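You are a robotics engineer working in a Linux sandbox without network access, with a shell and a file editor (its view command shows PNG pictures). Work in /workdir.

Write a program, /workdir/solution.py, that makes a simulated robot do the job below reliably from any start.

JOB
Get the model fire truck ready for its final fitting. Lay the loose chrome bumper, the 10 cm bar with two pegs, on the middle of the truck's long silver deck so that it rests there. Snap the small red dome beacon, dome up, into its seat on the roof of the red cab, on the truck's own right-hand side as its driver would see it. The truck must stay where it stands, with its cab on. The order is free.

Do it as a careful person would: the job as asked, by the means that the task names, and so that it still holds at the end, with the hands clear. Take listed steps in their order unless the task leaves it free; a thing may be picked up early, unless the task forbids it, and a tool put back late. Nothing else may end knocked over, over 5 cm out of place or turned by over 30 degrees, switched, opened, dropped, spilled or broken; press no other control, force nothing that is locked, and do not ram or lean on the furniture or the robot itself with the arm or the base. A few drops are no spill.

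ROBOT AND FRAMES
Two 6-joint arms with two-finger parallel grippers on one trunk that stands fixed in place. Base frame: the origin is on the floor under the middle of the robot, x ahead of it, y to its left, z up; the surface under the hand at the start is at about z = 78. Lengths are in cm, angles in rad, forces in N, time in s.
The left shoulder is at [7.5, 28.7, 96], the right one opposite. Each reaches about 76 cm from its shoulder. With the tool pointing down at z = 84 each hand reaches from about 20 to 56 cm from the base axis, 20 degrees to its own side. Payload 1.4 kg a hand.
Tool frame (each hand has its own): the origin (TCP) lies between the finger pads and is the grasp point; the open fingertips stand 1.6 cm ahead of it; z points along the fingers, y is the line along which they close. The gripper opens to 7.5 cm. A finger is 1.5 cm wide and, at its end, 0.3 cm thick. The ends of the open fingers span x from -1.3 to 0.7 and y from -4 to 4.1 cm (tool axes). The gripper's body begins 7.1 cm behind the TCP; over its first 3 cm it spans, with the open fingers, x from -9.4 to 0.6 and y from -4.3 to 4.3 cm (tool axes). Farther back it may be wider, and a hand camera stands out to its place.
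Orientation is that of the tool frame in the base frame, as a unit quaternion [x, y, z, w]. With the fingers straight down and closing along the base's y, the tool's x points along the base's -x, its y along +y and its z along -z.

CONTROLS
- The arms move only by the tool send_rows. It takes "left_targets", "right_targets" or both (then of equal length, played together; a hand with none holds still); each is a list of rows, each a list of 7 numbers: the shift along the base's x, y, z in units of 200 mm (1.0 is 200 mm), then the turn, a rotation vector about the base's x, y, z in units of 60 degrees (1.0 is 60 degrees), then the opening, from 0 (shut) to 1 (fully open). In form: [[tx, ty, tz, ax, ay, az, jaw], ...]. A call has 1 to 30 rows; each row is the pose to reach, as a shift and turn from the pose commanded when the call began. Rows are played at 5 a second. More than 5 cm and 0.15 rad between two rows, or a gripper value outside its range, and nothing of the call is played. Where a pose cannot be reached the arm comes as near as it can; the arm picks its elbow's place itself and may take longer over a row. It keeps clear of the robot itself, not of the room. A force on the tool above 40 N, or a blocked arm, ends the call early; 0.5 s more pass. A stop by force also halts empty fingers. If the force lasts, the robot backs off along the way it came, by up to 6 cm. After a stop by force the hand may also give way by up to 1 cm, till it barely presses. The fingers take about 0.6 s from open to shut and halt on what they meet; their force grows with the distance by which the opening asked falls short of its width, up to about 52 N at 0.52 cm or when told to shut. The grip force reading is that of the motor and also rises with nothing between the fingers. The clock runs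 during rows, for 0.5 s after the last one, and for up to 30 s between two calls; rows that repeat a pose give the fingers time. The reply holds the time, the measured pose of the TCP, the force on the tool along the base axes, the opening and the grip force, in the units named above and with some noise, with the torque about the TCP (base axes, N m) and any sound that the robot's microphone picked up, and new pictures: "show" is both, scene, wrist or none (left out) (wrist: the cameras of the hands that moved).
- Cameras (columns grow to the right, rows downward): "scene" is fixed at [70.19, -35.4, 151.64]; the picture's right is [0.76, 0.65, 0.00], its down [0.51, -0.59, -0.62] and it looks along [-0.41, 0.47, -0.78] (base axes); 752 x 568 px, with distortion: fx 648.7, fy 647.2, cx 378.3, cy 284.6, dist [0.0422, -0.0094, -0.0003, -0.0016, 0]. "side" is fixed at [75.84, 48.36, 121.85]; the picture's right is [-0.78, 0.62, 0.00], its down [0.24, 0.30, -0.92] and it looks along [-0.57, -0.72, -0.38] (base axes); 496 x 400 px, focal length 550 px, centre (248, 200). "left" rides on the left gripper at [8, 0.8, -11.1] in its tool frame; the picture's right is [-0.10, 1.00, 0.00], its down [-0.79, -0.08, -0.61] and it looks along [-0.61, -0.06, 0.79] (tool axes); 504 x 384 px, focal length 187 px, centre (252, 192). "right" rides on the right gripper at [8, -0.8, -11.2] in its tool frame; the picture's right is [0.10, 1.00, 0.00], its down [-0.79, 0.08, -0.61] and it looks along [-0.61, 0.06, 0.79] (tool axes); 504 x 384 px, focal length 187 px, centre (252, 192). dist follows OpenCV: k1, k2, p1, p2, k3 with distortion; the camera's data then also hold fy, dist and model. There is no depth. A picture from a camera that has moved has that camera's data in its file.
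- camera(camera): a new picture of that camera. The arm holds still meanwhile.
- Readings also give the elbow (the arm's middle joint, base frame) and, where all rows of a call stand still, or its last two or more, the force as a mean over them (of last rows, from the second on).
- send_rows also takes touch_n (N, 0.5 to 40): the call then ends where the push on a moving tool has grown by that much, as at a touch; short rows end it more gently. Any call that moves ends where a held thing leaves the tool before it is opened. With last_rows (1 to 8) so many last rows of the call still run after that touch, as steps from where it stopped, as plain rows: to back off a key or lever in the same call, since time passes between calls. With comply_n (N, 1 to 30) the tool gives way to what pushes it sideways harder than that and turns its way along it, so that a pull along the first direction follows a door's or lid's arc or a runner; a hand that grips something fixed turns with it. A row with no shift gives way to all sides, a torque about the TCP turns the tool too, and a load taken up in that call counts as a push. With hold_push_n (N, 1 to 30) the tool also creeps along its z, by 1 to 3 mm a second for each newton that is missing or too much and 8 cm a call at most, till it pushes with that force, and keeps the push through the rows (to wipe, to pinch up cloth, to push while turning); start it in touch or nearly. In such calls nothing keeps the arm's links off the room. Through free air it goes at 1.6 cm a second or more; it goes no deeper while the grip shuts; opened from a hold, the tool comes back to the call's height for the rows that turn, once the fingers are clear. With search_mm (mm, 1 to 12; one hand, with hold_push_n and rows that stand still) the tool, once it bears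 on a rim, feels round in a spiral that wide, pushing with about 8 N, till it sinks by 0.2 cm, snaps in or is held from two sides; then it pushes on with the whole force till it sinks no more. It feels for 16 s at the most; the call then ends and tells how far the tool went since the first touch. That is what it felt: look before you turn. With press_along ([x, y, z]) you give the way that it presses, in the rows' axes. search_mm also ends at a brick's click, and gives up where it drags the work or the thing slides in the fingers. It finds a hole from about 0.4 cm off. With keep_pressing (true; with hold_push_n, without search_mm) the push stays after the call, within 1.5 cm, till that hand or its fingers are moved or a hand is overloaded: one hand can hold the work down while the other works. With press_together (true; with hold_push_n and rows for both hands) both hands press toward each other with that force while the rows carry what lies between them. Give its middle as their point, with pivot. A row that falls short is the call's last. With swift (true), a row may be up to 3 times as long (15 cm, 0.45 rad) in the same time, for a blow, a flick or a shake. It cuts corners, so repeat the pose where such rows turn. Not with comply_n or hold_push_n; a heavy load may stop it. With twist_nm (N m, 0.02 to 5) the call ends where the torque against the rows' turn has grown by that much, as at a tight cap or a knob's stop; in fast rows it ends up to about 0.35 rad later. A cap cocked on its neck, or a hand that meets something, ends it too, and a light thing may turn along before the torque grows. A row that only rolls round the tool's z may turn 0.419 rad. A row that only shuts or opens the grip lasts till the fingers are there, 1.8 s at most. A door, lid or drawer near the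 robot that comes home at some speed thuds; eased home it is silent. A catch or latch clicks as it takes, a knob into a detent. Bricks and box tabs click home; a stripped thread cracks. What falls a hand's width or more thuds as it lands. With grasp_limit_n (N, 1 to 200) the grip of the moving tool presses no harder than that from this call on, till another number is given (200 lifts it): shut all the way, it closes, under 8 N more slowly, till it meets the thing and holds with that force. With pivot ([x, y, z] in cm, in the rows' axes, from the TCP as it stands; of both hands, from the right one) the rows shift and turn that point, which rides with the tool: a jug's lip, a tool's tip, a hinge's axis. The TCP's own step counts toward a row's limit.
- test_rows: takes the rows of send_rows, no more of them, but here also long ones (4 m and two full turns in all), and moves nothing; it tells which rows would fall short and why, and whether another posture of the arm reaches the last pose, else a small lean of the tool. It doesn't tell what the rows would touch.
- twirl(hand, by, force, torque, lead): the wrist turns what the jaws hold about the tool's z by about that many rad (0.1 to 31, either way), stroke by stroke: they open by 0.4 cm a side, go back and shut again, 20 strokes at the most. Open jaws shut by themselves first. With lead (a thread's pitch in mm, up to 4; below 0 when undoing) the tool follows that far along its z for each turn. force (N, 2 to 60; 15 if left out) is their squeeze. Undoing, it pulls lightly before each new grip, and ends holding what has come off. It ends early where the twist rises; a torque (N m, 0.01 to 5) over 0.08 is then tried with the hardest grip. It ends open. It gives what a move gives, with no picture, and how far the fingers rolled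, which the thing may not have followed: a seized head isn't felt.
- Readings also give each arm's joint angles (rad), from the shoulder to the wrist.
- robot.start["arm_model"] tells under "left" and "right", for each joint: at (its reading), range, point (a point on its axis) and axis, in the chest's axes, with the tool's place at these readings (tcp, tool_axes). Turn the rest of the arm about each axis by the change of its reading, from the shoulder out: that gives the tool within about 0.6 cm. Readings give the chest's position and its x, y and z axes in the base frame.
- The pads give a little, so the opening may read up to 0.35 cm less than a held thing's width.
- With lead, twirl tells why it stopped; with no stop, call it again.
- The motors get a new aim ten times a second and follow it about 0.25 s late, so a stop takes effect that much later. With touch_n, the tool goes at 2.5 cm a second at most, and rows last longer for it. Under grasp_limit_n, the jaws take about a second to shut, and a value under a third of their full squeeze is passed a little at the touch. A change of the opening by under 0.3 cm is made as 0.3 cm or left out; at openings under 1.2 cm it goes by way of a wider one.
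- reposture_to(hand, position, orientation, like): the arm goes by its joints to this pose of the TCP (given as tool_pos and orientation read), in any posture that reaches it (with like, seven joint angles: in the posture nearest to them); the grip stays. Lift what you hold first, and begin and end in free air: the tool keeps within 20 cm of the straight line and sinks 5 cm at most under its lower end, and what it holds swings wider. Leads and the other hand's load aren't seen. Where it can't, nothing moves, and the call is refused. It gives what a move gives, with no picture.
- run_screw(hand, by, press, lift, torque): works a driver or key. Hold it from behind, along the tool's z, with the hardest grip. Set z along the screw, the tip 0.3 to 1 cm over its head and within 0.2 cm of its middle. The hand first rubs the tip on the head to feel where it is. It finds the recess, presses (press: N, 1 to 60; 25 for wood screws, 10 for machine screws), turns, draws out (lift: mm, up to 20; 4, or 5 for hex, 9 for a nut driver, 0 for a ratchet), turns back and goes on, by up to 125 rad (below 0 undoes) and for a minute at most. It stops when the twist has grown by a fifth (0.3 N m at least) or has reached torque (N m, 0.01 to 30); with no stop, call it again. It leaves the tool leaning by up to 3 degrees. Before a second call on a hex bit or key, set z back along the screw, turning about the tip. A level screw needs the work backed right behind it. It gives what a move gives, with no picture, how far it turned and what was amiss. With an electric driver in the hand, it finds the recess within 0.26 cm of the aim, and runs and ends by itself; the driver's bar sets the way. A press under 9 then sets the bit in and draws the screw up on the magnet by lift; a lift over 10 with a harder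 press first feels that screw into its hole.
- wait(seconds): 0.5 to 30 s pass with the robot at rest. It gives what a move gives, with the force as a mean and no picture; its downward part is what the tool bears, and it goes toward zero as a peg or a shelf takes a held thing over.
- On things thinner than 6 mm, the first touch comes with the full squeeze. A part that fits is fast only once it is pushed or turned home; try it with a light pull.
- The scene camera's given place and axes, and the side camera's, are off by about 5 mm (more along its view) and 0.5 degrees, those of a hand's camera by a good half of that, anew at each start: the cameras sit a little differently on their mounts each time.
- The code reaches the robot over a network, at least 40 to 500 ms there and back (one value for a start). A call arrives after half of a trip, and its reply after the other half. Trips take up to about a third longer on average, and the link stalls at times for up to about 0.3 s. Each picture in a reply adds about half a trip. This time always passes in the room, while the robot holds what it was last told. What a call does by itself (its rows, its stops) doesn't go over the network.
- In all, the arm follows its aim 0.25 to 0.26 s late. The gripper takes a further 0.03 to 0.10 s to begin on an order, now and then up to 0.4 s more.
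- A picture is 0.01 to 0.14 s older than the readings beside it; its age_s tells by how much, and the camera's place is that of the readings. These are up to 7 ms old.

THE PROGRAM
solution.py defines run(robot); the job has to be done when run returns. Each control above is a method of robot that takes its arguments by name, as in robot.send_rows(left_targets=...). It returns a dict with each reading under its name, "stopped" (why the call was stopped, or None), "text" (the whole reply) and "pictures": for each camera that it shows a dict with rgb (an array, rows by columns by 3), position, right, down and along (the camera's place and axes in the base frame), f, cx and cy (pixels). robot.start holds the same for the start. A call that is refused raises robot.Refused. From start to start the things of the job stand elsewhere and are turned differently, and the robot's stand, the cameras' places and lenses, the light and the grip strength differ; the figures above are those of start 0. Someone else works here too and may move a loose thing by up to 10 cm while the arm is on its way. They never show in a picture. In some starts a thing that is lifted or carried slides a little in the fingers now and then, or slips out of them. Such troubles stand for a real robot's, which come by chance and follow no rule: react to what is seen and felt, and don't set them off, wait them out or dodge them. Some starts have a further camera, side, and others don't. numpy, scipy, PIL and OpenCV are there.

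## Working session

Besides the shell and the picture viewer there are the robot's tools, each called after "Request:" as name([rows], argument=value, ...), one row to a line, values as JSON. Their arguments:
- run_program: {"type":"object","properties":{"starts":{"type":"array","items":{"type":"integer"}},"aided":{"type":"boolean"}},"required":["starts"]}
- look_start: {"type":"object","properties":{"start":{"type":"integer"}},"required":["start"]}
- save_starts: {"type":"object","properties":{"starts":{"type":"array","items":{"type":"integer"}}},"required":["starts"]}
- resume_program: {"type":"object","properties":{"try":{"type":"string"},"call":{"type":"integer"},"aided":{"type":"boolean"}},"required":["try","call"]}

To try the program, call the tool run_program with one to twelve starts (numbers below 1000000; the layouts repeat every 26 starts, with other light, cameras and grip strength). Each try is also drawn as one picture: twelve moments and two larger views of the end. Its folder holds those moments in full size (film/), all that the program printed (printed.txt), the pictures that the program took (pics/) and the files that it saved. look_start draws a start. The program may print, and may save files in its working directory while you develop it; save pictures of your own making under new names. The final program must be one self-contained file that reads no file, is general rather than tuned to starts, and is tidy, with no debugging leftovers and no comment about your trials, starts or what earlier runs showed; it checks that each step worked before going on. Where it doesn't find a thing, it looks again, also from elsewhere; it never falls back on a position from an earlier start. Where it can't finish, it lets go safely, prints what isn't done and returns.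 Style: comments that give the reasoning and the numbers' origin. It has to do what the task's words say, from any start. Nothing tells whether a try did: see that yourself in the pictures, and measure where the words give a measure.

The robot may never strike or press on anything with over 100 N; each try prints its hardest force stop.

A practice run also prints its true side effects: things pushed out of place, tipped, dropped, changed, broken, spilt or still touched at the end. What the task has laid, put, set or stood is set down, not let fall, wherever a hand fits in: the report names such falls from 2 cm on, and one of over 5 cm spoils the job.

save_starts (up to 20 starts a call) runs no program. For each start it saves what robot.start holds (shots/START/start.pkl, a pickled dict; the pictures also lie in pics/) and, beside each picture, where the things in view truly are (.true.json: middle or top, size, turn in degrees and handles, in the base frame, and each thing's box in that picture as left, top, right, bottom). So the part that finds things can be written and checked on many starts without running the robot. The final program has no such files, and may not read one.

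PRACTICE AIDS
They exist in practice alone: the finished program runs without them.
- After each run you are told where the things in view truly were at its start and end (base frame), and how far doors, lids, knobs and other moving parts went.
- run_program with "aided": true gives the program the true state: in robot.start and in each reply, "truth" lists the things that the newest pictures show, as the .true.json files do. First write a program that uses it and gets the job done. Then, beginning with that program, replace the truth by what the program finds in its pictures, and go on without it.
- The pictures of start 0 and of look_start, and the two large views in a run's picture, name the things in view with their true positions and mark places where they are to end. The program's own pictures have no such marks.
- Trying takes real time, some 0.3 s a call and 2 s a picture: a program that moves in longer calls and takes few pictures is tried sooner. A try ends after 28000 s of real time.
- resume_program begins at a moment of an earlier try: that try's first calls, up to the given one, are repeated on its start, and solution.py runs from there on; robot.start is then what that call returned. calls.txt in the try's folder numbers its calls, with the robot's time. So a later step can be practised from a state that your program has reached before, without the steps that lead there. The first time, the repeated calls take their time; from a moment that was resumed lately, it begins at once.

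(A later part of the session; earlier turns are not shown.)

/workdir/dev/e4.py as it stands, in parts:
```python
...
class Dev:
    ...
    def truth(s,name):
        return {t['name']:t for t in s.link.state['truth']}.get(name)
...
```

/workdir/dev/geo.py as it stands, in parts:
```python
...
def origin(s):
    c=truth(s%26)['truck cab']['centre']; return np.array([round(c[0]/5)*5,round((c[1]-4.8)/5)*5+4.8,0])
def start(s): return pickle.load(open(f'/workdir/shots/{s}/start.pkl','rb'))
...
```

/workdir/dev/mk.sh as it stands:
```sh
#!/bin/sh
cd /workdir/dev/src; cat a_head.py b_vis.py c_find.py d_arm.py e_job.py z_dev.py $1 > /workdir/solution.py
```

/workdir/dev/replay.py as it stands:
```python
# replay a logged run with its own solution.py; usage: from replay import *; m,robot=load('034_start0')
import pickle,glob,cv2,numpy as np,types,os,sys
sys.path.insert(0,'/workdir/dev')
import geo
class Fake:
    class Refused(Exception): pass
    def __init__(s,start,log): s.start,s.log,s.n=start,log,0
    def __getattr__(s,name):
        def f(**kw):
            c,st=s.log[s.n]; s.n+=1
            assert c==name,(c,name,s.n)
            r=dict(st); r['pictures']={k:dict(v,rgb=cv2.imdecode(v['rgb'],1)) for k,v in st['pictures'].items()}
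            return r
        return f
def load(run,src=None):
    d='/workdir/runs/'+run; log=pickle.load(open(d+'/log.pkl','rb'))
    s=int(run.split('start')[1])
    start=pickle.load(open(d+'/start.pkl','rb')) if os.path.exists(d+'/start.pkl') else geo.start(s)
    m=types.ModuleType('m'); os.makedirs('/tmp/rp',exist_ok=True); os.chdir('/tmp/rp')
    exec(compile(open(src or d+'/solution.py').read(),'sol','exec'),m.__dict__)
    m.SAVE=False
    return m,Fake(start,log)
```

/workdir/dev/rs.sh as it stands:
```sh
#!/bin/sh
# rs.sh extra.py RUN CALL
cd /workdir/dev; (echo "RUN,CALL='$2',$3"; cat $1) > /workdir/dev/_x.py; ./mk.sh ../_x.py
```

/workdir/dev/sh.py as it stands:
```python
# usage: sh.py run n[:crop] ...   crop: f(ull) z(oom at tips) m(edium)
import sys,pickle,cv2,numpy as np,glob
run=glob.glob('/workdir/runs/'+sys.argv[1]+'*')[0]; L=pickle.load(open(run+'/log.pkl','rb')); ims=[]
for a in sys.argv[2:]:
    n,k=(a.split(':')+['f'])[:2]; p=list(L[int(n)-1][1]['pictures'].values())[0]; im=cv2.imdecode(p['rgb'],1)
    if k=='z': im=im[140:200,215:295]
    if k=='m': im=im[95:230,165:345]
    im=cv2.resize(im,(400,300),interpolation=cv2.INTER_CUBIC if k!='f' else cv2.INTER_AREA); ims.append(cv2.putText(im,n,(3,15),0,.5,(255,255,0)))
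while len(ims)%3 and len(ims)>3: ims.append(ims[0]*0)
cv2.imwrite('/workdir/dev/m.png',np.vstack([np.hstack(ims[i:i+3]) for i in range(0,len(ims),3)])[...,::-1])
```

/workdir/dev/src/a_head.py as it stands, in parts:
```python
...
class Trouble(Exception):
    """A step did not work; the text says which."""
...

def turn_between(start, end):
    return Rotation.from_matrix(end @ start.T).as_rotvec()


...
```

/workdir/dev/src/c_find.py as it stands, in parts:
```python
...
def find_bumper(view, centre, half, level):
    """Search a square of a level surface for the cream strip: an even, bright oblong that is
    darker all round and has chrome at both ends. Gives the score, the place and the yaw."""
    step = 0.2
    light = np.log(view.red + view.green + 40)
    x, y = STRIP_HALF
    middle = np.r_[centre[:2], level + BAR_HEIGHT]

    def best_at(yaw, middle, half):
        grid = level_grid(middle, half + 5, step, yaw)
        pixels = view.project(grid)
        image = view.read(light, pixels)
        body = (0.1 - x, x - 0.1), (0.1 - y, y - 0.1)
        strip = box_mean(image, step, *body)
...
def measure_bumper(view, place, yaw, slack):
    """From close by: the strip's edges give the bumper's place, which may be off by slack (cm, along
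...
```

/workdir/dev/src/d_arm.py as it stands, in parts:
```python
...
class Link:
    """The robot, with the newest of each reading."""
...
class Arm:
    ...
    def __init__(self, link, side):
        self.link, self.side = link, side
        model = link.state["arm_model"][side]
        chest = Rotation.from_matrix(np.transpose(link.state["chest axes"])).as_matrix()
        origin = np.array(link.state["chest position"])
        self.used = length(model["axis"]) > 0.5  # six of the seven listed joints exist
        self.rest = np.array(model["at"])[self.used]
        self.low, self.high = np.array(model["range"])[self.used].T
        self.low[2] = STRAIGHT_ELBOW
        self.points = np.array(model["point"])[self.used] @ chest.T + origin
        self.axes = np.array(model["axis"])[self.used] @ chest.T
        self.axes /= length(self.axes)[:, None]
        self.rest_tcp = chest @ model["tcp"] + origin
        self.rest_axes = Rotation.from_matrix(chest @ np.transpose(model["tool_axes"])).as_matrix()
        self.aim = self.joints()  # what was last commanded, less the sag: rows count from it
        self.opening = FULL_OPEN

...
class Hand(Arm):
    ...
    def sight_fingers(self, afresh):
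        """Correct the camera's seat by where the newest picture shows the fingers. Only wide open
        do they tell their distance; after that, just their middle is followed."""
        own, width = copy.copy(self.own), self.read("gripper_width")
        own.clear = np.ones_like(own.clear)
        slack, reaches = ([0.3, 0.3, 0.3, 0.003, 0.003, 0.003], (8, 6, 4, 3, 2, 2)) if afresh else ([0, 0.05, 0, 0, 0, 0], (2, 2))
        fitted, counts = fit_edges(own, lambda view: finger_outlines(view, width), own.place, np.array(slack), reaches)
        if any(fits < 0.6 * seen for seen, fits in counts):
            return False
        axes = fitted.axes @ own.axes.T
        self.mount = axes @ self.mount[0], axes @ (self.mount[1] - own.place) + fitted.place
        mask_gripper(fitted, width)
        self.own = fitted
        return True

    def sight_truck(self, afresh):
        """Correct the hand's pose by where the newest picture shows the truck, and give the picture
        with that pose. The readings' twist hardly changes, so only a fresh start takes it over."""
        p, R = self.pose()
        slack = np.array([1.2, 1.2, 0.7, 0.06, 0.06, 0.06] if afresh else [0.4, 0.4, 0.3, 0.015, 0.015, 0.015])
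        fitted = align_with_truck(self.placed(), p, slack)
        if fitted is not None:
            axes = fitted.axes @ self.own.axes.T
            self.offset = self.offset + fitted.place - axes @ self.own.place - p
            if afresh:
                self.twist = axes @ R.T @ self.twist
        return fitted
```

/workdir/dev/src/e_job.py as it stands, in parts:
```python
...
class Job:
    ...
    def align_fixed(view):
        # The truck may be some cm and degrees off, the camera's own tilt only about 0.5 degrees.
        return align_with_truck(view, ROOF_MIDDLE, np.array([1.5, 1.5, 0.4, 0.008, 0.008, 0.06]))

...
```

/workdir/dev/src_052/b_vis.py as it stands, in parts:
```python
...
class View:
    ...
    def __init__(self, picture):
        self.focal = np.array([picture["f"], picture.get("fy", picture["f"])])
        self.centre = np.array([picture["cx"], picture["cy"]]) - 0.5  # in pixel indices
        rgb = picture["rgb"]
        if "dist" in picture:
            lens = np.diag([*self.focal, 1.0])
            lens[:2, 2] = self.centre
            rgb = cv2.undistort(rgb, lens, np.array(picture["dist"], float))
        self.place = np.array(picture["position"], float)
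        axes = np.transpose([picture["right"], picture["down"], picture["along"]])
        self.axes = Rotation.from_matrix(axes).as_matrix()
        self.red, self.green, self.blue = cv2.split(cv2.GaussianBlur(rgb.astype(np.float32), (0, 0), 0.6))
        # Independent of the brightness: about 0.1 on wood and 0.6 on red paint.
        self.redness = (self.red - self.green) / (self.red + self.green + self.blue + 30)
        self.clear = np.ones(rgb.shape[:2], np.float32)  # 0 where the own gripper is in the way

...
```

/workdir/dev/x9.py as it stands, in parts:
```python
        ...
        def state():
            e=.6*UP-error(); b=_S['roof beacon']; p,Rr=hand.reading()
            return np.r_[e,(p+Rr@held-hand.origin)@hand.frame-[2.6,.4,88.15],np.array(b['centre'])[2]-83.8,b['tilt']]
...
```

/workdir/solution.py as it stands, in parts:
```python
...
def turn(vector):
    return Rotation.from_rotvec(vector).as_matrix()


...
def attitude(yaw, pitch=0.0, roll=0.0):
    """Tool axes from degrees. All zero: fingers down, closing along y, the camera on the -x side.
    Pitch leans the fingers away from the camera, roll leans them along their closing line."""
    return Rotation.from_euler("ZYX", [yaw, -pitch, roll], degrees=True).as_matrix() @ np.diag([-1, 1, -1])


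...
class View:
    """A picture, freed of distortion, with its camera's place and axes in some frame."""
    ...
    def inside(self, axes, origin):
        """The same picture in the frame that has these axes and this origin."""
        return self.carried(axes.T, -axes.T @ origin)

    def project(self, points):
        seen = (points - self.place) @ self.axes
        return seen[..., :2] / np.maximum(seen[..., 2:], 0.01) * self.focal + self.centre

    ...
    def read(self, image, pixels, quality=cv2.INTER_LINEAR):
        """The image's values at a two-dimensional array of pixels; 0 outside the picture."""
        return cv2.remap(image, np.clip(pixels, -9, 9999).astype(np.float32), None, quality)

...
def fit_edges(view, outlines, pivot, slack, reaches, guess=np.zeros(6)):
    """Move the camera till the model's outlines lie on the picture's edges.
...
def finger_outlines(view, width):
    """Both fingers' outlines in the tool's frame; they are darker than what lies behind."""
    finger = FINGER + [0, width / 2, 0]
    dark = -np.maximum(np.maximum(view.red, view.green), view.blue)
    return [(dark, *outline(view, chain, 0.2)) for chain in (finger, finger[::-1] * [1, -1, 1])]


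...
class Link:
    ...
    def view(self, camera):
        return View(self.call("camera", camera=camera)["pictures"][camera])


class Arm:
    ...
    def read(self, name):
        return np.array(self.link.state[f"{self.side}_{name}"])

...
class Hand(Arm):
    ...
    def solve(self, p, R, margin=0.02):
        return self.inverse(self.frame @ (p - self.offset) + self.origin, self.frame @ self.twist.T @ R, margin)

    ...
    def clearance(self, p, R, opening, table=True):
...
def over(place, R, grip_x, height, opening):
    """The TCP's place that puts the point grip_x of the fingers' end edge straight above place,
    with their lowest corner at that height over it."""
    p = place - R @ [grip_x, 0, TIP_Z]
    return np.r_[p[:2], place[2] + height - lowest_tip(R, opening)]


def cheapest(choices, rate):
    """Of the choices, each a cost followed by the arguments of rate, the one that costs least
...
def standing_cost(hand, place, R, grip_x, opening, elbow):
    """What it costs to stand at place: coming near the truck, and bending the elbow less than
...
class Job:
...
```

Request:
resume_program(try="053_start7", call=21, aided=true)

```text
start 7: the program ran to its end; ended at 104 s after 43 calls; force stops 0; side effects: truck is still touched; picture: runs/058_start7/film.png
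truly, at the start (base frame, cm): chrome bumper middle [56.9, 0.3, 79.4], turned -93.0 degrees; truck deck top [45.2, -3.8, 83.8], turned -90.0 degrees; truck cab middle [45.0, 14.8, 83.8], turned -90.0 degrees; front left wheel middle [40.8, 12.5, 80.1], turned to -0.0 degrees (shut 0.0, open 360.0); boom rest middle [45.0, 7.4, 85.1], turned -90.0 degrees; front right wheel middle [49.2, 12.5, 80.1], turned to -0.0 degrees (shut 0.0, open 360.0); model fire truck middle [44.9, -2.9, 82.1], turned -90.0 degrees; rear left wheel middle [41.5, -15.4, 80.1], turned to -0.0 degrees (shut 0.0, open 360.0); roof beacon middle [57.0, 12.0, 78.6], turned -90.0 degrees; rear right wheel middle [48.4, -15.4, 80.1], turned to -0.0 degrees (shut 0.0, open 360.0); wax tin middle [65.5, -43.0, 78.7], turned -90.0 degrees
truly, at the end (base frame, cm): chrome bumper middle [56.9, 0.3, 79.4], turned -93.0 degrees; truck deck top [45.2, -3.6, 83.8], turned -90.0 degrees; truck cab middle [45.0, 15.0, 83.8], turned -90.0 degrees; roof beacon middle [55.1, 12.1, 78.4], turned 169.0 degrees; rear right wheel middle [48.5, -15.2, 80.1], turned to -5.6 degrees (shut 0.0, open 360.0); front right wheel middle [49.2, 12.7, 80.1], turned to -5.6 degrees (shut 0.0, open 360.0); rear left wheel middle [41.6, -15.2, 80.1], turned to -5.6 degrees (shut 0.0, open 360.0); model fire truck middle [44.9, -2.7, 82.1], turned -90.0 degrees; boom rest middle [45.0, 7.6, 85.1], turned -90.0 degrees; front left wheel middle [40.8, 12.7, 80.1], turned to -5.6 degrees (shut 0.0, open 360.0); mirror head middle [85.2, 18.0, 78.5], turned -90.0 degrees; ladder bracket middle [86.0, 7.6, 78.5], turned 129.0 degrees; mirror stay middle [86.7, 16.6, 78.5], turned -90.0 degrees; mirror stay middle [87.0, 19.6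, 78.5], turned -90.0 degrees; mirror stay middle [88.9, 15.9, 78.5], turned -90.0 degrees; paper towel middle [93.3, 9.6, 78.3], its own corners [[82.6, 22.7, 78.3], [83.6, -4.1, 78.7], [104.0, -3.9, 78.3], [103.1, 23.5, 78.3]], 100% lying open
truly, parts that move: front left wheel turns from 0 (shut) to 360 (open) degrees: -0 at the start, -5.6 to -0 on the way, -5.6 at the end; front right wheel turns from 0 (shut) to 360 (open) degrees: -0 at the start, -5.6 to -0 on the way, -5.6 at the end; rear left wheel turns from 0 (shut) to 360 (open) degrees: -0 at the start, -5.6 to -0 on the way, -5.6 at the end; rear right wheel turns from 0 (shut) to 360 (open) degrees: -0 at the start, -5.6 to -0 on the way, -5.6 at the end
z0.70 fw0.00 | w0.60 t0 z78.6 | w0.60 t1 z78.6 h1 | w0.60 t3 z78.6 h4 | w0.60 t1 z78.6 h4 | w0.60 t1 z78.7 h2 | w0.60 t2 z78.6 | w2.59 t0 z78.6
z0.57 fw-0.10 | w0.60 t1 z78.7 | w0.60 t1 z78.6 h1 | w0.58 t3 z78.6 h4 | w0.60 t1 z78.6 h4 | w0.60 t2 z78.6 h1 | w0.60 t3 z78.7 | w2.59 t99 z78.4
```

```bash
cd /workdir/dev; (echo "ZS=[.8,.9,.75,.65]"; cat y3.py) > y3b.py; ./rs.sh y3b.py 053_start7 21
```

```text
(no output)
```

Request:
resume_program(try="053_start7", call=21, aided=true)

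```text
start 7: the program ran to its end; ended at 63 s after 13 calls; force stops 0; side effects: truck is still touched; picture: runs/059_start7/film.png
truly, at the start (base frame, cm): chrome bumper middle [56.9, 0.3, 79.4], turned -93.0 degrees; truck deck top [45.2, -3.8, 83.8], turned -90.0 degrees; truck cab middle [45.0, 14.8, 83.8], turned -90.0 degrees; front left wheel middle [40.8, 12.5, 80.1], turned to -0.0 degrees (shut 0.0, open 360.0); boom rest middle [45.0, 7.4, 85.1], turned -90.0 degrees; front right wheel middle [49.2, 12.5, 80.1], turned to -0.0 degrees (shut 0.0, open 360.0); model fire truck middle [44.9, -2.9, 82.1], turned -90.0 degrees; rear left wheel middle [41.5, -15.4, 80.1], turned to -0.0 degrees (shut 0.0, open 360.0); roof beacon middle [57.0, 12.0, 78.6], turned -90.0 degrees; rear right wheel middle [48.4, -15.4, 80.1], turned to -0.0 degrees (shut 0.0, open 360.0); wax tin middle [65.5, -43.0, 78.7], turned -90.0 degrees
truly, at the end (base frame, cm): chrome bumper middle [56.9, 0.3, 79.4], turned -93.0 degrees; truck deck top [45.2, -3.6, 83.8], turned -90.0 degrees; truck cab middle [45.0, 15.0, 83.8], turned -90.0 degrees; rear right wheel middle [48.5, -15.2, 80.1], turned to -5.6 degrees (shut 0.0, open 360.0); front right wheel middle [49.2, 12.7, 80.1], turned to -5.6 degrees (shut 0.0, open 360.0); roof beacon middle [58.4, 5.5, 78.5], turned -85.0 degrees; rear left wheel middle [41.6, -15.2, 80.1], turned to -5.6 degrees (shut 0.0, open 360.0); model fire truck middle [44.9, -2.7, 82.1], turned -90.0 degrees; boom rest middle [45.0, 7.6, 85.1], turned -90.0 degrees; front left wheel middle [40.8, 12.7, 80.1], turned to -5.6 degrees (shut 0.0, open 360.0); mirror head middle [85.2, 18.0, 78.5], turned -90.0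 degrees; ladder bracket middle [86.0, 7.6, 78.5], turned 129.0 degrees; mirror stay middle [86.7, 16.6, 78.5], turned -90.0 degrees; ladder bracket middle [86.3, 3.9, 78.5], turned -98.0 degrees; mirror stay middle [88.9, 15.9, 78.5], turned -90.0 degrees; paper towel middle [93.3, 9.6, 78.3], its own corners [[82.6, 22.7, 78.3], [83.6, -4.1, 78.7], [104.0, -3.9, 78.3], [103.1, 23.5, 78.3]], 100% lying open
truly, parts that move: front left wheel turns from 0 (shut) to 360 (open) degrees: -0 at the start, -5.6 to -0 on the way, -5.6 at the end; front right wheel turns from 0 (shut) to 360 (open) degrees: -0 at the start, -5.6 to -0 on the way, -5.6 at the end; rear left wheel turns from 0 (shut) to 360 (open) degrees: -0 at the start, -5.6 to -0 on the way, -5.6 at the end; rear right wheel turns from 0 (shut) to 360 (open) degrees: -0 at the start, -5.6 to -0 on the way, -5.6 at the end
z0.83 fw-0.05 | w0.00 t120 z78.5 | w0.00 t103 z78.5 h2 | w0.00 t103 z78.5 h3 | w0.00 t103 z78.5 h2 | w0.00 t103 z78.5 h2 | w0.00 t103 z78.5 | w2.59 t103 z78.5
```

```bash
cd /workdir/dev; ./mk.sh; cat > b3.py <<'E'
# collect all hand pictures near the bumper from logged runs -> bviews.pkl  (view, expected place, yaw, kind)
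from replay import *
import sys,io,contextlib
out=[]
for run in sys.argv[1:]:
    m,robot=load(run)
    _f=m.find_bumper
    def f(view,centre,half,level,_f=_f):
        r=_f(view,centre,half,level)
        b=[t for t in robot.log[robot.n-1][1].get('truth',[]) if 'bumper' in t['name']]
        if half<30: out.append((run,robot.n,dict(view.__dict__),centre.copy(),half,level,r))
        return r
    m.find_bumper=f
    with contextlib.redirect_stdout(io.StringIO()):
        try: m.run(robot)
        except Exception as e: pass
for o in out:
    for k in ('red','green','blue','redness','clear'): o[2][k]=o[2][k].astype(np.float16)
pickle.dump(out,open('/workdir/dev/bviews.pkl','wb'))
E
python3 b3.py $(cd ../runs; ls -d 042_* 052_* 053_*); cat > b4.py <<'E'
from replay import *
m,_=load('034_start0','/workdir/solution.py')
def views():
    for run,n,d,centre,half,level,r in pickle.load(open('/workdir/dev/bviews.pkl','rb')):
        v=m.View.__new__(m.View); v.__dict__={k:(x.astype(np.float32) if x.dtype==np.float16 else x) for k,x in d.items()}
        yield run,n,v,centre,half,level,r
if __name__=='__main__':
  for run,n,v,centre,half,level,(sc,pl,yaw) in views():
    g=np.array([[[0,y,m.BAR_HEIGHT] for y in np.linspace(-2,2,9)]])@m.turn(m.UP*yaw).T+pl
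    c=[np.median(v.read(i,v.project(g))) for i in (v.red,v.green,v.blue)]
    print(run,n,'%.2f'%sc,pl.round(1),np.round(c),'%.2f'%(c[2]/c[0]),'camz %.0f'%v.place[2])
E
python3 b4.py
```

```text
042_start0 88 0.75 [ 11.8 -15.1  78. ] [195. 172. 114.] 0.59 camz 105
042_start0 90 0.98 [ 12.3 -14.7  78. ] [167. 148.  99.] 0.59 camz 95
042_start0 111 0.62 [  1.4 -19.   83.8] [189. 164. 110.] 0.58 camz 100
042_start1 70 0.38 [ 10.4 -20.8  78. ] [219. 195. 128.] 0.58 camz 104
042_start1 72 0.05 [ 16. -16.  78.] [105.  87.  66.] 0.63 camz 91
042_start17 74 0.71 [ 13.9 -29.   78. ] [199. 184. 134.] 0.68 camz 101
042_start17 76 0.44 [ 14.  -27.3  78. ] [165. 151. 103.] 0.63 camz 90
042_start17 78 0.66 [ 14.  -26.7  78. ] [163. 149. 104.] 0.64 camz 89
042_start7 81 0.61 [ 12.4 -13.2  78. ] [217. 186. 125.] 0.58 camz 101
042_start7 83 0.49 [ 13.4 -12.4  78. ] [175. 148.  96.] 0.55 camz 90
052_start0 64 0.66 [ 11.7 -15.5  78. ] [183. 160. 103.] 0.56 camz 104
052_start0 66 1.00 [ 12. -15.  78.] [171. 150.  99.] 0.58 camz 95
052_start0 87 0.65 [  1.  -18.2  83.8] [193. 168. 113.] 0.58 camz 100
052_start1 410 0.27 [ 10.5 -19.9  78. ] [207. 182. 121.] 0.59 camz 104
052_start1 412 0.13 [ 11. -30.  78.] [140. 106.  65.] 0.47 camz 91
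052_start17 78 0.70 [ 13.6 -27.5  78. ] [205. 189. 138.] 0.67 camz 102
052_start17 80 0.66 [ 13.8 -27.6  78. ] [188. 173. 122.] 0.65 camz 90
052_start7 57 0.52 [ 12.2 -13.8  78. ] [177. 152. 101.] 0.57 camz 102
052_start7 59 0.37 [ 12.8 -12.6  78. ] [162. 138.  95.] 0.59 camz 87
053_start1 82 0.28 [ 10.6 -20.7  78. ] [215. 187. 122.] 0.57 camz 104
053_start1 84 0.56 [  9.7 -19.9  78. ] [208. 178. 123.] 0.59 camz 89
053_start1 108 0.37 [ -0.6 -20.   83.8] [179. 152. 103.] 0.58 camz 95
053_start17 152 0.67 [ 13.6 -27.5  78. ] [202. 187. 137.] 0.68 camz 101
053_start17 154 0.56 [ 14.6 -26.7  78. ] [197. 189. 156.] 0.79 camz 91
053_start17 178 0.49 [  1.2 -19.2  83.8] [184. 168. 123.] 0.67 camz 96
053_start3 59 0.53 [ 12.3 -14.5  78. ] [200. 169. 114.] 0.57 camz 104
053_start3 61 0.15 [ 11.1 -23.   78. ] [179. 135.  80.] 0.45 camz 93
053_start3 66 0.54 [ 12.3 -14.5  78. ] [203. 171. 117.] 0.58 camz 104
053_start3 68 0.13 [ 11.  -23.2  78. ] [165. 124.  75.] 0.46 camz 93
053_start3 73 0.51 [ 12.3 -14.5  78. ] [203. 171. 117.] 0.58 camz 104
053_start3 75 0.13 [ 11.1 -23.2  78. ] [158. 119.  72.] 0.46 camz 94
053_start7 113 0.56 [ 12.  -13.6  78. ] [179. 153. 104.] 0.58 camz 103
053_start7 115 0.26 [13.7 -9.3 78. ] [169. 143. 100.] 0.59 camz 88
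053_start7 121 0.04 [ 11.6 -22.2  78. ] [166. 130.  78.] 0.47 camz 103
053_start7 123 0.62 [ 12.6 -13.6  78. ] [178. 152.  99.] 0.56 camz 91
053_start7 125 0.55 [ 12.3 -13.6  78. ] [192. 163. 108.] 0.56 camz 91
053_start7 144 0.57 [ 12.6 -14.   78. ] [234. 201. 143.] 0.61 camz 103
```

```bash
cd /workdir/dev; cat > b5.py <<'E'
from b4 import *
ims=[]
for run,n,v,centre,half,level,(sc,pl,yaw) in views():
    if (run,n) in (('052_start0',66),('053_start17',154),('053_start7',123),('053_start1',84),('052_start17',80),('053_start1',108)):
        f=m.measure_bumper(v,pl,yaw,[.5,.5,.4]); pl,yaw=f
        c=v.project(pl+[0,0,1]); s=v.focal[0]/((pl-v.place)@v.axes[:,2]); k=34/s
        M=np.array([[k,0,200-k*c[0]],[0,k,150-k*c[1]]])
        im=cv2.warpAffine(np.dstack([v.blue,v.green,v.red]),M,(400,300),flags=cv2.INTER_CUBIC).clip(0,255).astype(np.uint8)
        for P in ([0,2.4,.95],[0,-2.4,.95],[0,4.8,0],[0,-4.8,0],[2.75,1.2,.4]):
            u=v.project(pl+m.turn(m.UP*yaw)@P)*k+M[:,2]; cv2.circle(im,tuple(int(x) for x in u),2,(0,255,0),-1)
        ims.append(im)
cv2.imwrite('/workdir/dev/m.png',np.vstack([np.hstack(ims[:3]),np.hstack(ims[3:6])]))
E
python3 b5.py
```

```text
(no output)
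```

View /workdir/dev/m.png

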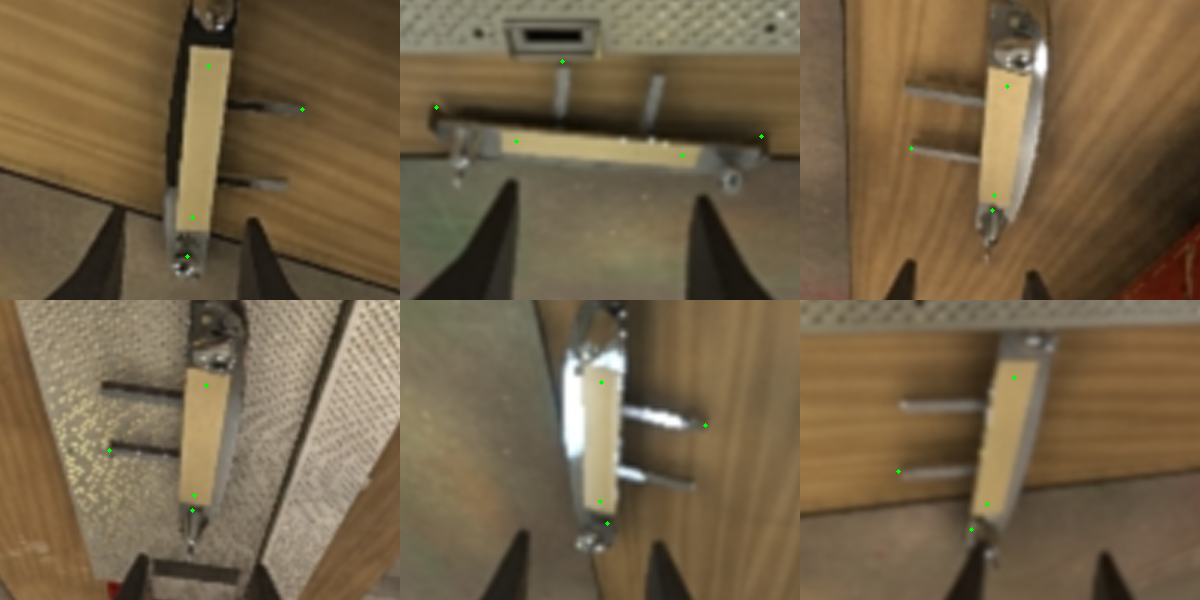

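```bash
cd /workdir/dev; cat > t11.py <<'E'
from replay import *
m,_=load('034_start0','/workdir/solution.py')
class R: pass
for s in (7,17,8,1,21,3,12,16,10):
    r=R(); r.start=geo.start(s); j=m.Job(r); o=geo.origin(s); T=geo.truth(s)
    for h in j.hands: h.origin=o
    b=T['chrome bumper']; yaw=np.radians(b['yaw']); place=np.r_[(np.array(b['centre'])-o)[:2],78]-0.89*np.array([np.cos(yaw),np.sin(yaw),0])
    A=m.turn(m.UP*yaw); out=[]
    for h in j.hands:
      for nm,gy,gx,gyy,st,c0 in [('mid',90,-.15,0,2.8,0),('mid',-90,-.15,0,2.8,0),('off',90,-.1,-2.4,2.8,6),('off',-90,-.1,2.4,2.8,6),('peg',0,2,0,3.9,8),('peg',180,2,0,3.9,8)]:
        best=m.cheapest([(c0+abs(p)+2.5*abs(ro)+abs(sk),p,ro,sk) for p in range(-20,41,4) for ro in (range(-24,25,4) if gx<0 else [0]) for sk in (0,-10,10)],
            lambda p,ro,sk: m.standing_cost(h,place+A@[gx,gyy,0],m.attitude(b['yaw']+gy+sk,p,ro),.06,st,.8))
        if best and best[0]<90:
            c,p,ro,sk=best; Rr=m.attitude(b['yaw']+gy+sk,p,ro); pp=m.over(place+A@[gx,gyy,0],Rr,.06,0,st)
            out.append((c,'%s %s c%d p%d r%d s%d q%.2f gap%.1f'%(h.side[0],nm,c,p,ro,sk,h.solve(pp,Rr)[2],h.clearance(pp,Rr,st,False))))
    print(s,[x[1] for x in sorted(out)[:4]])
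E
python3 t11.py
```

```text
7 ['r peg c58 p36 r0 s-10 q0.82 gap1.4', 'l off c62 p20 r-4 s10 q0.70 gap1.4', 'l peg c65 p40 r0 s10 q0.73 gap1.8', 'r off c67 p20 r12 s0 q0.78 gap1.3']
17 ['r mid c66 p36 r-12 s0 q0.81 gap2.3', 'r off c68 p32 r-12 s0 q0.81 gap2.2', 'r peg c87 p24 r0 s10 q0.58 gap0.8']
8 ['r mid c32 p32 r0 s0 q0.83 gap1.8', 'r off c36 p28 r0 s0 q0.84 gap1.5', 'l mid c61 p-20 r-12 s0 q0.79 gap1.2', 'r peg c62 p24 r0 s10 q0.63 gap1.5']
1 ['r peg c28 p20 r0 s0 q0.80 gap2.3', 'r off c28 p12 r-4 s0 q0.80 gap1.6', 'r mid c36 p16 r-4 s0 q0.79 gap1.3']
21 ['r mid c21 p0 r-8 s0 q0.79 gap2.1', 'r off c26 p0 r-8 s0 q0.87 gap2.3', 'r peg c29 p20 r0 s0 q0.78 gap2.3', 'r mid c69 p16 r16 s10 q1.26 gap1.5']
3 ['r peg c23 p12 r0 s0 q0.92 gap1.5', 'r off c23 p4 r4 s0 q0.76 gap2.2', 'r mid c24 p4 r8 s0 q0.79 gap2.8']
12 ['r peg c16 p8 r0 s0 q0.83 gap3.3', 'r off c41 p0 r0 s-10 q1.07 gap0.7', 'r mid c49 p0 r4 s-10 q0.89 gap0.6', 'r mid c50 p-4 r0 s10 q1.00 gap0.4']
16 ['r peg c20 p12 r0 s0 q0.93 gap2.2', 'r mid c22 p12 r4 s0 q0.82 gap3.2', 'r off c22 p4 r4 s0 q0.77 gap2.4', 'r mid c86 p36 r-16 s-10 q1.06 gap3.0']
10 ['r mid c24 p24 r0 s0 q0.86 gap1.8', 'r off c26 p20 r0 s0 q0.91 gap2.0', 'r peg c43 p20 r0 s10 q0.75 gap2.0']
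```

```bash
cd /workdir/dev; sed -n '136,150p' ../runs/056_start7/calls.txt | tr '\n' ';'; python3 - <<'E'
import pickle
L=pickle.load(open('/workdir/runs/056_start7/log.pkl','rb'))
for i in range(134,150): s=L[i][1]; print(i+1,L[i][0],s['left_tool_pos'],s['left_gripper_width'],list(s['pictures']))
E
python3 sh.py 056_start7 136 145 147
```

```text
136 228.1 s camera;137 232.7 s send_rows;138 232.8 s camera;139 234.4 s send_rows;140 240.6 s send_rows;141 242.2 s send_rows;142 246.9 s send_rows;143 247.0 s camera;144 254.0 s send_rows;145 254.0 s camera;146 255.2 s send_rows;147 255.3 s camera;148 256.9 s send_rows;149 257.0 s camera;150 258.6 s send_rows;135 send_rows [48.04, 15.06, 93.94] 7.46 []
136 camera [48.04, 15.06, 93.94] 7.46 ['left']
137 send_rows [59.09, 9.14, 83.61] 2.78 []
138 camera [59.09, 9.14, 83.61] 2.78 ['left']
139 send_rows [58.96, 9.2, 86.29] 2.78 []
140 send_rows [23.16, 38.82, 100.43] 2.78 []
141 send_rows [23.14, 38.82, 100.43] 2.78 []
142 send_rows [23.12, 38.82, 100.43] 2.78 []
143 camera [23.12, 38.82, 100.43] 2.78 ['scene']
144 send_rows [48.39, 15.14, 92.98] 7.49 []
145 camera [48.39, 15.14, 92.98] 7.49 ['left']
146 send_rows [45.3, 15.04, 95.54] 7.49 []
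147 camera [45.3, 15.04, 95.54] 7.49 ['left']
148 send_rows [41.22, 15.16, 93.23] 7.49 []
149 camera [41.22, 15.16, 93.23] 7.49 ['left']
150 send_rows [41.25, 15.32, 96.32] 7.49 []
```

View /workdir/dev/m.png

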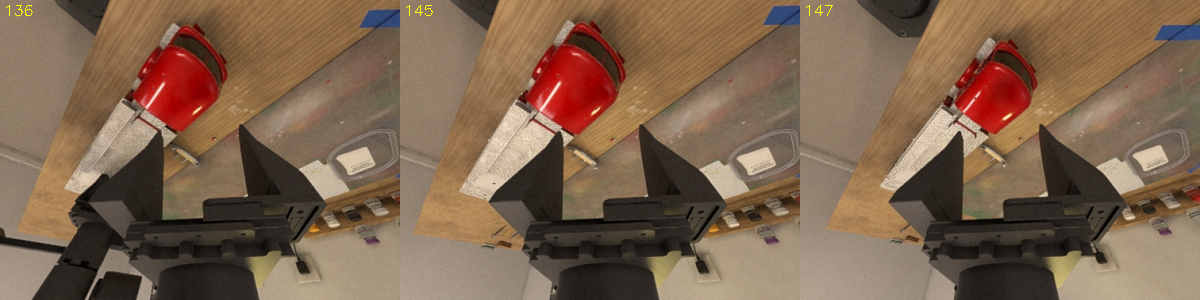

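```bash
cd /workdir/dev; cat > b6.py <<'E'
from replay import *
import io,contextlib
m,robot=load('056_start7'); m.RESUME=None
robot.start=pickle.load(open('/workdir/runs/053_start7/start.pkl','rb'))
class Ref(Exception): pass
_fe=m.fit_edges
def fe(view,outlines,pivot,slack,reaches,*a):
    r=_fe(view,outlines,pivot,slack,reaches,*a)
    if reaches[0]==8: sys.stderr.write('%d %s %s\n'%(robot.n,r[1],r[0].place.round(2)))
    return r
m.fit_edges=fe
_c=m.Link.call
def call(self,control,**kw):
    if control=='send_rows':
        rows=np.array(list(kw.values())[0])
        if np.linalg.norm(rows[0,3:6])*np.pi/3>0.15 or np.linalg.norm(rows[0,:3])*20>5: raise m.Trouble('refused')
    return _c(self,control,**kw)
m.Link.call=call
with contextlib.redirect_stdout(io.StringIO()): m.run(robot)
E
python3 b6.py 2>&1 | tail -18
```

```text
7 [(47, 46), (47, 47)] [  8.07  -0.87 -11.28]
12 [(47, 47), (47, 42)] [  7.53   0.73 -10.92]
62 [(47, 47), (47, 47)] [  8.07  -0.91 -11.33]
67 [(47, 47), (47, 47)] [  7.56   0.75 -10.91]
131 [(47, 47), (47, 47)] [  8.07  -0.89 -11.31]
136 [(47, 46), (47, 40)] [  7.55   0.62 -11.11]
145 [(47, 25), (47, 47)] [  7.46   0.23 -11.81]
147 [(47, 25), (47, 24)] [  7.63   0.26 -11.69]
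149 [(47, 35), (47, 24)] [  7.74   0.23 -11.63]
154 [(47, 24), (47, 24)] [  7.6    0.24 -11.74]
156 [(47, 34), (47, 25)] [  7.72   0.23 -11.66]
158 [(47, 38), (47, 25)] [  7.74   0.23 -11.61]
163 [(47, 25), (47, 24)] [  7.59   0.24 -11.73]
165 [(47, 36), (47, 25)] [  7.75   0.26 -11.63]
167 [(47, 39), (47, 24)] [  7.73   0.26 -11.63]
```

```bash
cd /workdir/dev; cat > b7.py <<'E'
# finger fits, multi-start, on all wide-open pictures of logged runs
from replay import *
import sys,time
m,_=load('034_start0','/workdir/solution.py')
for run in sys.argv[1:]:
    L=pickle.load(open('/workdir/runs/%s/log.pkl'%run,'rb'))
    for i,(c,s) in enumerate(L):
        for side,p in s['pictures'].items():
            if side in('left','right') and s[side+'_gripper_width']>7:
                v=m.View(dict(p,rgb=cv2.imdecode(p['rgb'],1))).inside(m.Rotation.from_quat(s[side+'_orientation']).as_matrix(),np.array(s[side+'_tool_pos']))
                w=s[side+'_gripper_width']; sl=np.array([.3,.3,.3,.003,.003,.003]); out=[]
                a=m.fit_edges(v,lambda u:m.finger_outlines(u,w),v.place,sl,(8,6,4,3,2,2))
                rs=[m.fit_edges(v,lambda u:m.finger_outlines(u,w),v.place,sl,(3,3,2,2),np.r_[g,0,0,0]) for g in m.itertools.product((-1.,0,1.),repeat=3)]
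                sc=[sum(f for _,f in r[1]) for r in rs]; b=rs[np.argmax(sc)]
                print(run,i+1,side[0],a[0].place.round(2),sum(f for _,f in a[1]),'|',b[0].place.round(2),max(sc),sum(x>=max(sc)-2 for x in sc))
E
python3 b7.py 056_start7 053_start3 053_start17 053_start1 052_start0 | cut -c1-110
```

```text
Traceback (most recent call last):
  File "/workdir/dev/b7.py", line 13, in <module>
    rs=[m.fit_edges(v,lambda u:m.finger_outlines(u,w),v.place,sl,(3,3,2,2),np.r_[g,0,0,0]) for g in m.itertools.product((-1.,0,1.),repeat=3)]
        ~~~~~~~~~~~^^^^^^^^^^^^^^^^^^^^^^^^^^^^^^^^^^^^^^^^^^^^^^^^^^^^^^^^^^^^^^^^^^^^^^^
  File "sol", line 197, in fit_edges
numpy._core._exceptions._UFuncOutputCastingError: Cannot cast ufunc 'subtract' output from dtype('float64') to dtype('int64') with casting rule 'same_kind'
```

```bash
cd /workdir/dev; sed -i 's/(-1.,0,1.)/(-1.,0.,1.)/' b7.py; python3 b7.py 056_start7 053_start3 053_start17 053_start1 052_start0 | cut -c1-110
```

```text
056_start7 7 r [  8.07  -0.87 -11.28] 93 | [  8.07  -0.87 -11.28] 94 27
056_start7 12 l [  7.53   0.73 -10.92] 89 | [  7.53   0.73 -10.91] 89 27
056_start7 62 r [  8.07  -0.91 -11.32] 94 | [  8.07  -0.91 -11.32] 94 27
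056_start7 67 l [  7.56   0.75 -10.92] 94 | [  7.56   0.75 -10.92] 94 27
056_start7 131 r [  8.08  -0.89 -11.31] 93 | [  8.08  -0.89 -11.31] 94 27
056_start7 136 l [  7.53   0.76 -10.88] 93 | [  7.53   0.76 -10.88] 93 27
056_start7 145 l [  7.53   0.74 -10.89] 94 | [  7.52   0.74 -10.89] 94 27
056_start7 147 l [  7.51   0.76 -10.89] 94 | [  7.51   0.76 -10.89] 94 27
056_start7 149 l [  7.53   0.73 -10.88] 92 | [  7.53   0.73 -10.88] 93 24
056_start7 154 l [  7.52   0.75 -10.91] 92 | [  7.52   0.75 -10.91] 93 26
056_start7 156 l [  7.52   0.74 -10.9 ] 94 | [  7.52   0.74 -10.9 ] 94 26
056_start7 158 l [  7.51   0.73 -10.89] 94 | [  7.51   0.73 -10.88] 94 25
056_start7 163 l [  7.52   0.74 -10.9 ] 93 | [  7.53   0.74 -10.91] 94 27
056_start7 165 l [  7.53   0.76 -10.88] 94 | [  7.53   0.76 -10.88] 94 27
056_start7 167 l [  7.51   0.76 -10.89] 93 | [  7.51   0.76 -10.89] 94 27
053_start3 7 r [  8.29  -0.7  -10.87] 94 | [  8.29  -0.7  -10.87] 94 21
053_start3 12 l [  7.97   0.72 -11.25] 94 | [  7.97   0.72 -11.25] 94 24
053_start3 59 r [  8.27  -0.74 -10.89] 94 | [  8.27  -0.74 -10.89] 94 22
053_start3 66 r [  8.29  -0.74 -10.88] 94 | [  8.29  -0.74 -10.88] 94 21
053_start3 73 r [  8.26  -0.75 -10.89] 94 | [  8.26  -0.75 -10.89] 94 22
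053_start17 6 r [  8.17  -0.77 -10.96] 93 | [  8.17  -0.77 -10.96] 94 27
053_start17 11 l [  7.91   0.76 -10.76] 93 | [  7.91   0.76 -10.76] 94 27
053_start17 113 r [  8.18  -0.79 -10.94] 94 | [  8.18  -0.79 -10.94] 94 27
053_start17 118 l [  7.89   0.78 -10.77] 94 | [  7.89   0.78 -10.77] 94 27
053_start17 137 r [  8.2   -0.75 -10.94] 93 | [  8.2   -0.75 -10.94] 94 27
053_start17 142 l [  7.91   0.77 -10.77] 94 | [  7.91   0.78 -10.77] 94 27
053_start17 152 r [  8.15  -0.76 -10.94] 94 | [  8.15  -0.76 -10.94] 94 27
053_start1 6 r [  8.11  -0.79 -11.19] 94 | [  8.11  -0.79 -11.19] 94 27
053_start1 11 l [  7.96   0.65 -11.02] 93 | [  7.96   0.65 -11.02] 93 24
053_start1 82 r [  8.1   -0.8  -11.19] 93 | [  8.1   -0.8  -11.19] 94 27
052_start0 6 r [  8.12  -0.45 -11.5 ] 90 | [  8.12  -0.45 -11.49] 93 7
052_start0 11 l [  8.22   0.42 -11.6 ] 91 | [  8.22   0.42 -11.61] 91 7
052_start0 64 r [  8.08  -0.42 -11.42] 93 | [  8.08  -0.42 -11.42] 93 23
```

```bash
cd /workdir/dev; python3 - <<'E'
def sub(f,a,b,c=1):
    s=open('src/'+f).read(); assert s.count(a)>=1,(f,a); open('src/'+f,'w').write(s.replace(a,b,c))
sub('a_head.py','''def turn_between(''','''def square(axes):
    """The nearest exact rotation; rounding errors would otherwise grow from fit to fit."""
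    return Rotation.from_matrix(axes).as_matrix()


def turn_between(''')
sub('d_arm.py','axes = fitted.axes @ own.axes.T','axes = square(fitted.axes @ own.axes.T)')
sub('d_arm.py','self.twist = axes @ R.T @ self.twist','self.twist = square(axes @ R.T @ self.twist)')
sub('d_arm.py','Rotation.from_matrix(np.transpose(link.state["chest axes"])).as_matrix()','square(np.transpose(link.state["chest axes"]))')
sub('d_arm.py','Rotation.from_matrix(chest @ np.transpose(model["tool_axes"])).as_matrix()','square(chest @ np.transpose(model["tool_axes"]))')
sub('b_vis.py','''        axes = np.transpose([picture["right"], picture["down"], picture["along"]])
        self.axes = Rotation.from_matrix(axes).as_matrix()
''','''        self.axes = square(np.transpose([picture["right"], picture["down"], picture["along"]]))
''')
sub('c_find.py','''    light = np.log(view.red + view.green + 40)
''','''    # Chrome gleams white; the strip has only about 0.6 as much blue as red.
    light = np.log(view.red + view.green + 40) - 4 * np.clip(view.blue / (view.red + 10) - 0.8, 0, 0.2)
''')
E
./mk.sh; python3 b4.py | awk '{printf "%s %s %s | ", $1,$2,$3; if(NR%6==0) print ""}'; echo; cat > b8.py <<'E'
from b4 import *
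for run,n,v,centre,half,level,(sc,pl,yaw) in views():
    r=m.find_bumper(v,centre,half,level)
    if abs(r[0]-sc)>.04: print(run,n,'%.2f -> %.2f'%(sc,r[0]),r[1].round(1))
res=[]
for s in range(40):
    st=geo.start(s); o=geo.origin(s); b=geo.truth(s%26)['chrome bumper']
    for name in ('scene','side'):
        if name not in st['pictures']: continue
        v=m.View(st['pictures'][name]).inside(np.eye(3),o); v=m.Job.align_fixed(v) or v
        sc,pl,yaw=m.find_bumper(v,np.array([10.,-18]),34,78.); f=m.measure_bumper(v,pl,yaw,[.4,.4,.05])
        ok=np.linalg.norm(pl[:2]-(np.array(b['centre'])-o)[:2])<2.5
        res.append('%d%s %.2f%s %s'%(s,name[1],sc,'' if ok else '!', '-' if f is None else '%d'%((np.degrees(f[1])-b['yaw']+180)%360-180)))
print(' | '.join(res))
E
python3 b8.py
```

```text
042_start0 88 0.75 | 042_start0 90 0.98 | 042_start0 111 0.62 | 042_start1 70 0.38 | 042_start1 72 0.05 | 042_start17 74 0.71 | 
042_start17 76 0.44 | 042_start17 78 0.66 | 042_start7 81 0.61 | 042_start7 83 0.49 | 052_start0 64 0.66 | 052_start0 66 1.00 | 
052_start0 87 0.65 | 052_start1 410 0.27 | 052_start1 412 0.13 | 052_start17 78 0.70 | 052_start17 80 0.66 | 052_start7 57 0.52 | 
052_start7 59 0.37 | 053_start1 82 0.28 | 053_start1 84 0.56 | 053_start1 108 0.37 | 053_start17 152 0.67 | 053_start17 154 0.56 | 
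053_start17 178 0.49 | 053_start3 59 0.53 | 053_start3 61 0.15 | 053_start3 66 0.54 | 053_start3 68 0.13 | 053_start3 73 0.51 | 
053_start3 75 0.13 | 053_start7 113 0.56 | 053_start7 115 0.26 | 053_start7 121 0.04 | 053_start7 123 0.62 | 053_start7 125 0.55 | 
053_start7 144 0.57 | 
042_start17 76 0.44 -> 0.66 [ 14. -27.  78.]
042_start17 78 0.66 -> 0.78 [ 14.  -26.5  78. ]
053_start1 84 0.56 -> 0.60 [  9.9 -19.8  78. ]
053_start17 154 0.56 -> 0.80 [ 14.3 -26.8  78. ]
053_start17 178 0.49 -> 0.66 [  1.2 -19.2  83.8]
0c 0.89 0 | 0i 0.54 -1 | 1c 0.79 0 | 1i 0.48 0 | 2c 0.66 0 | 2i 0.47 -1 | 3c 0.70 0 | 3i 0.56 -1 | 4c 0.74 0 | 4i 0.70 0 | 5c 0.85 0 | 5i 0.36 2 | 6c 0.76 0 | 6i 0.44 0 | 7c 0.84 0 | 7i 0.43 4 | 8c 0.45 0 | 8i 0.49 0 | 9c 0.90 0 | 9i 0.47 0 | 10c 0.65 0 | 10i 0.34 0 | 11c 0.78 0 | 11i 0.93 0 | 12c 0.82 0 | 12i 0.49 0 | 13c 0.76 0 | 13i 0.54 0 | 14c 0.66 0 | 14i 0.50 0 | 15c 0.75 1 | 15i 0.48 -2 | 16c 0.64 -1 | 16i 0.61 0 | 17c 0.77 0 | 17i 0.62 0 | 18c 0.92 0 | 18i 0.48 -3 | 19c 0.84 0 | 19i 0.62 0 | 20c 0.59 -1 | 20i 0.39 -4 | 21c 0.74 0 | 21i 0.47 0 | 22c 0.57 0 | 22i 0.52 -2 | 23c 0.75 0 | 23i 0.49 0 | 24c 0.62 0 | 24i 0.43 0 | 25c 0.82 0 | 25i 0.53 3 | 26c 0.89 0 | 26i 0.39 -2 | 27c 0.54 0 | 27i 0.38 0 | 28c 0.69 1 | 28i 0.35 -1 | 29c 0.65 0 | 29i 0.55 -1 | 30c 0.77 0 | 30i 0.57 -1 | 31c 0.84 0 | 31i 0.70 -2 | 32c 0.80 0 | 32i 0.42 0 | 33c 0.84 0 | 33i 0.71 -1 | 34c 0.60 - | 34i 0.45 0 | 35c 0.74 0 | 35i 0.43 -3 | 36c 0.72 0 | 36i 0.52 1 | 37c 0.95 0 | 37i 0.53 178 | 38c 0.77 0 | 38i 0.78 0 | 39c 0.55 0 | 39i 0.62 0
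```

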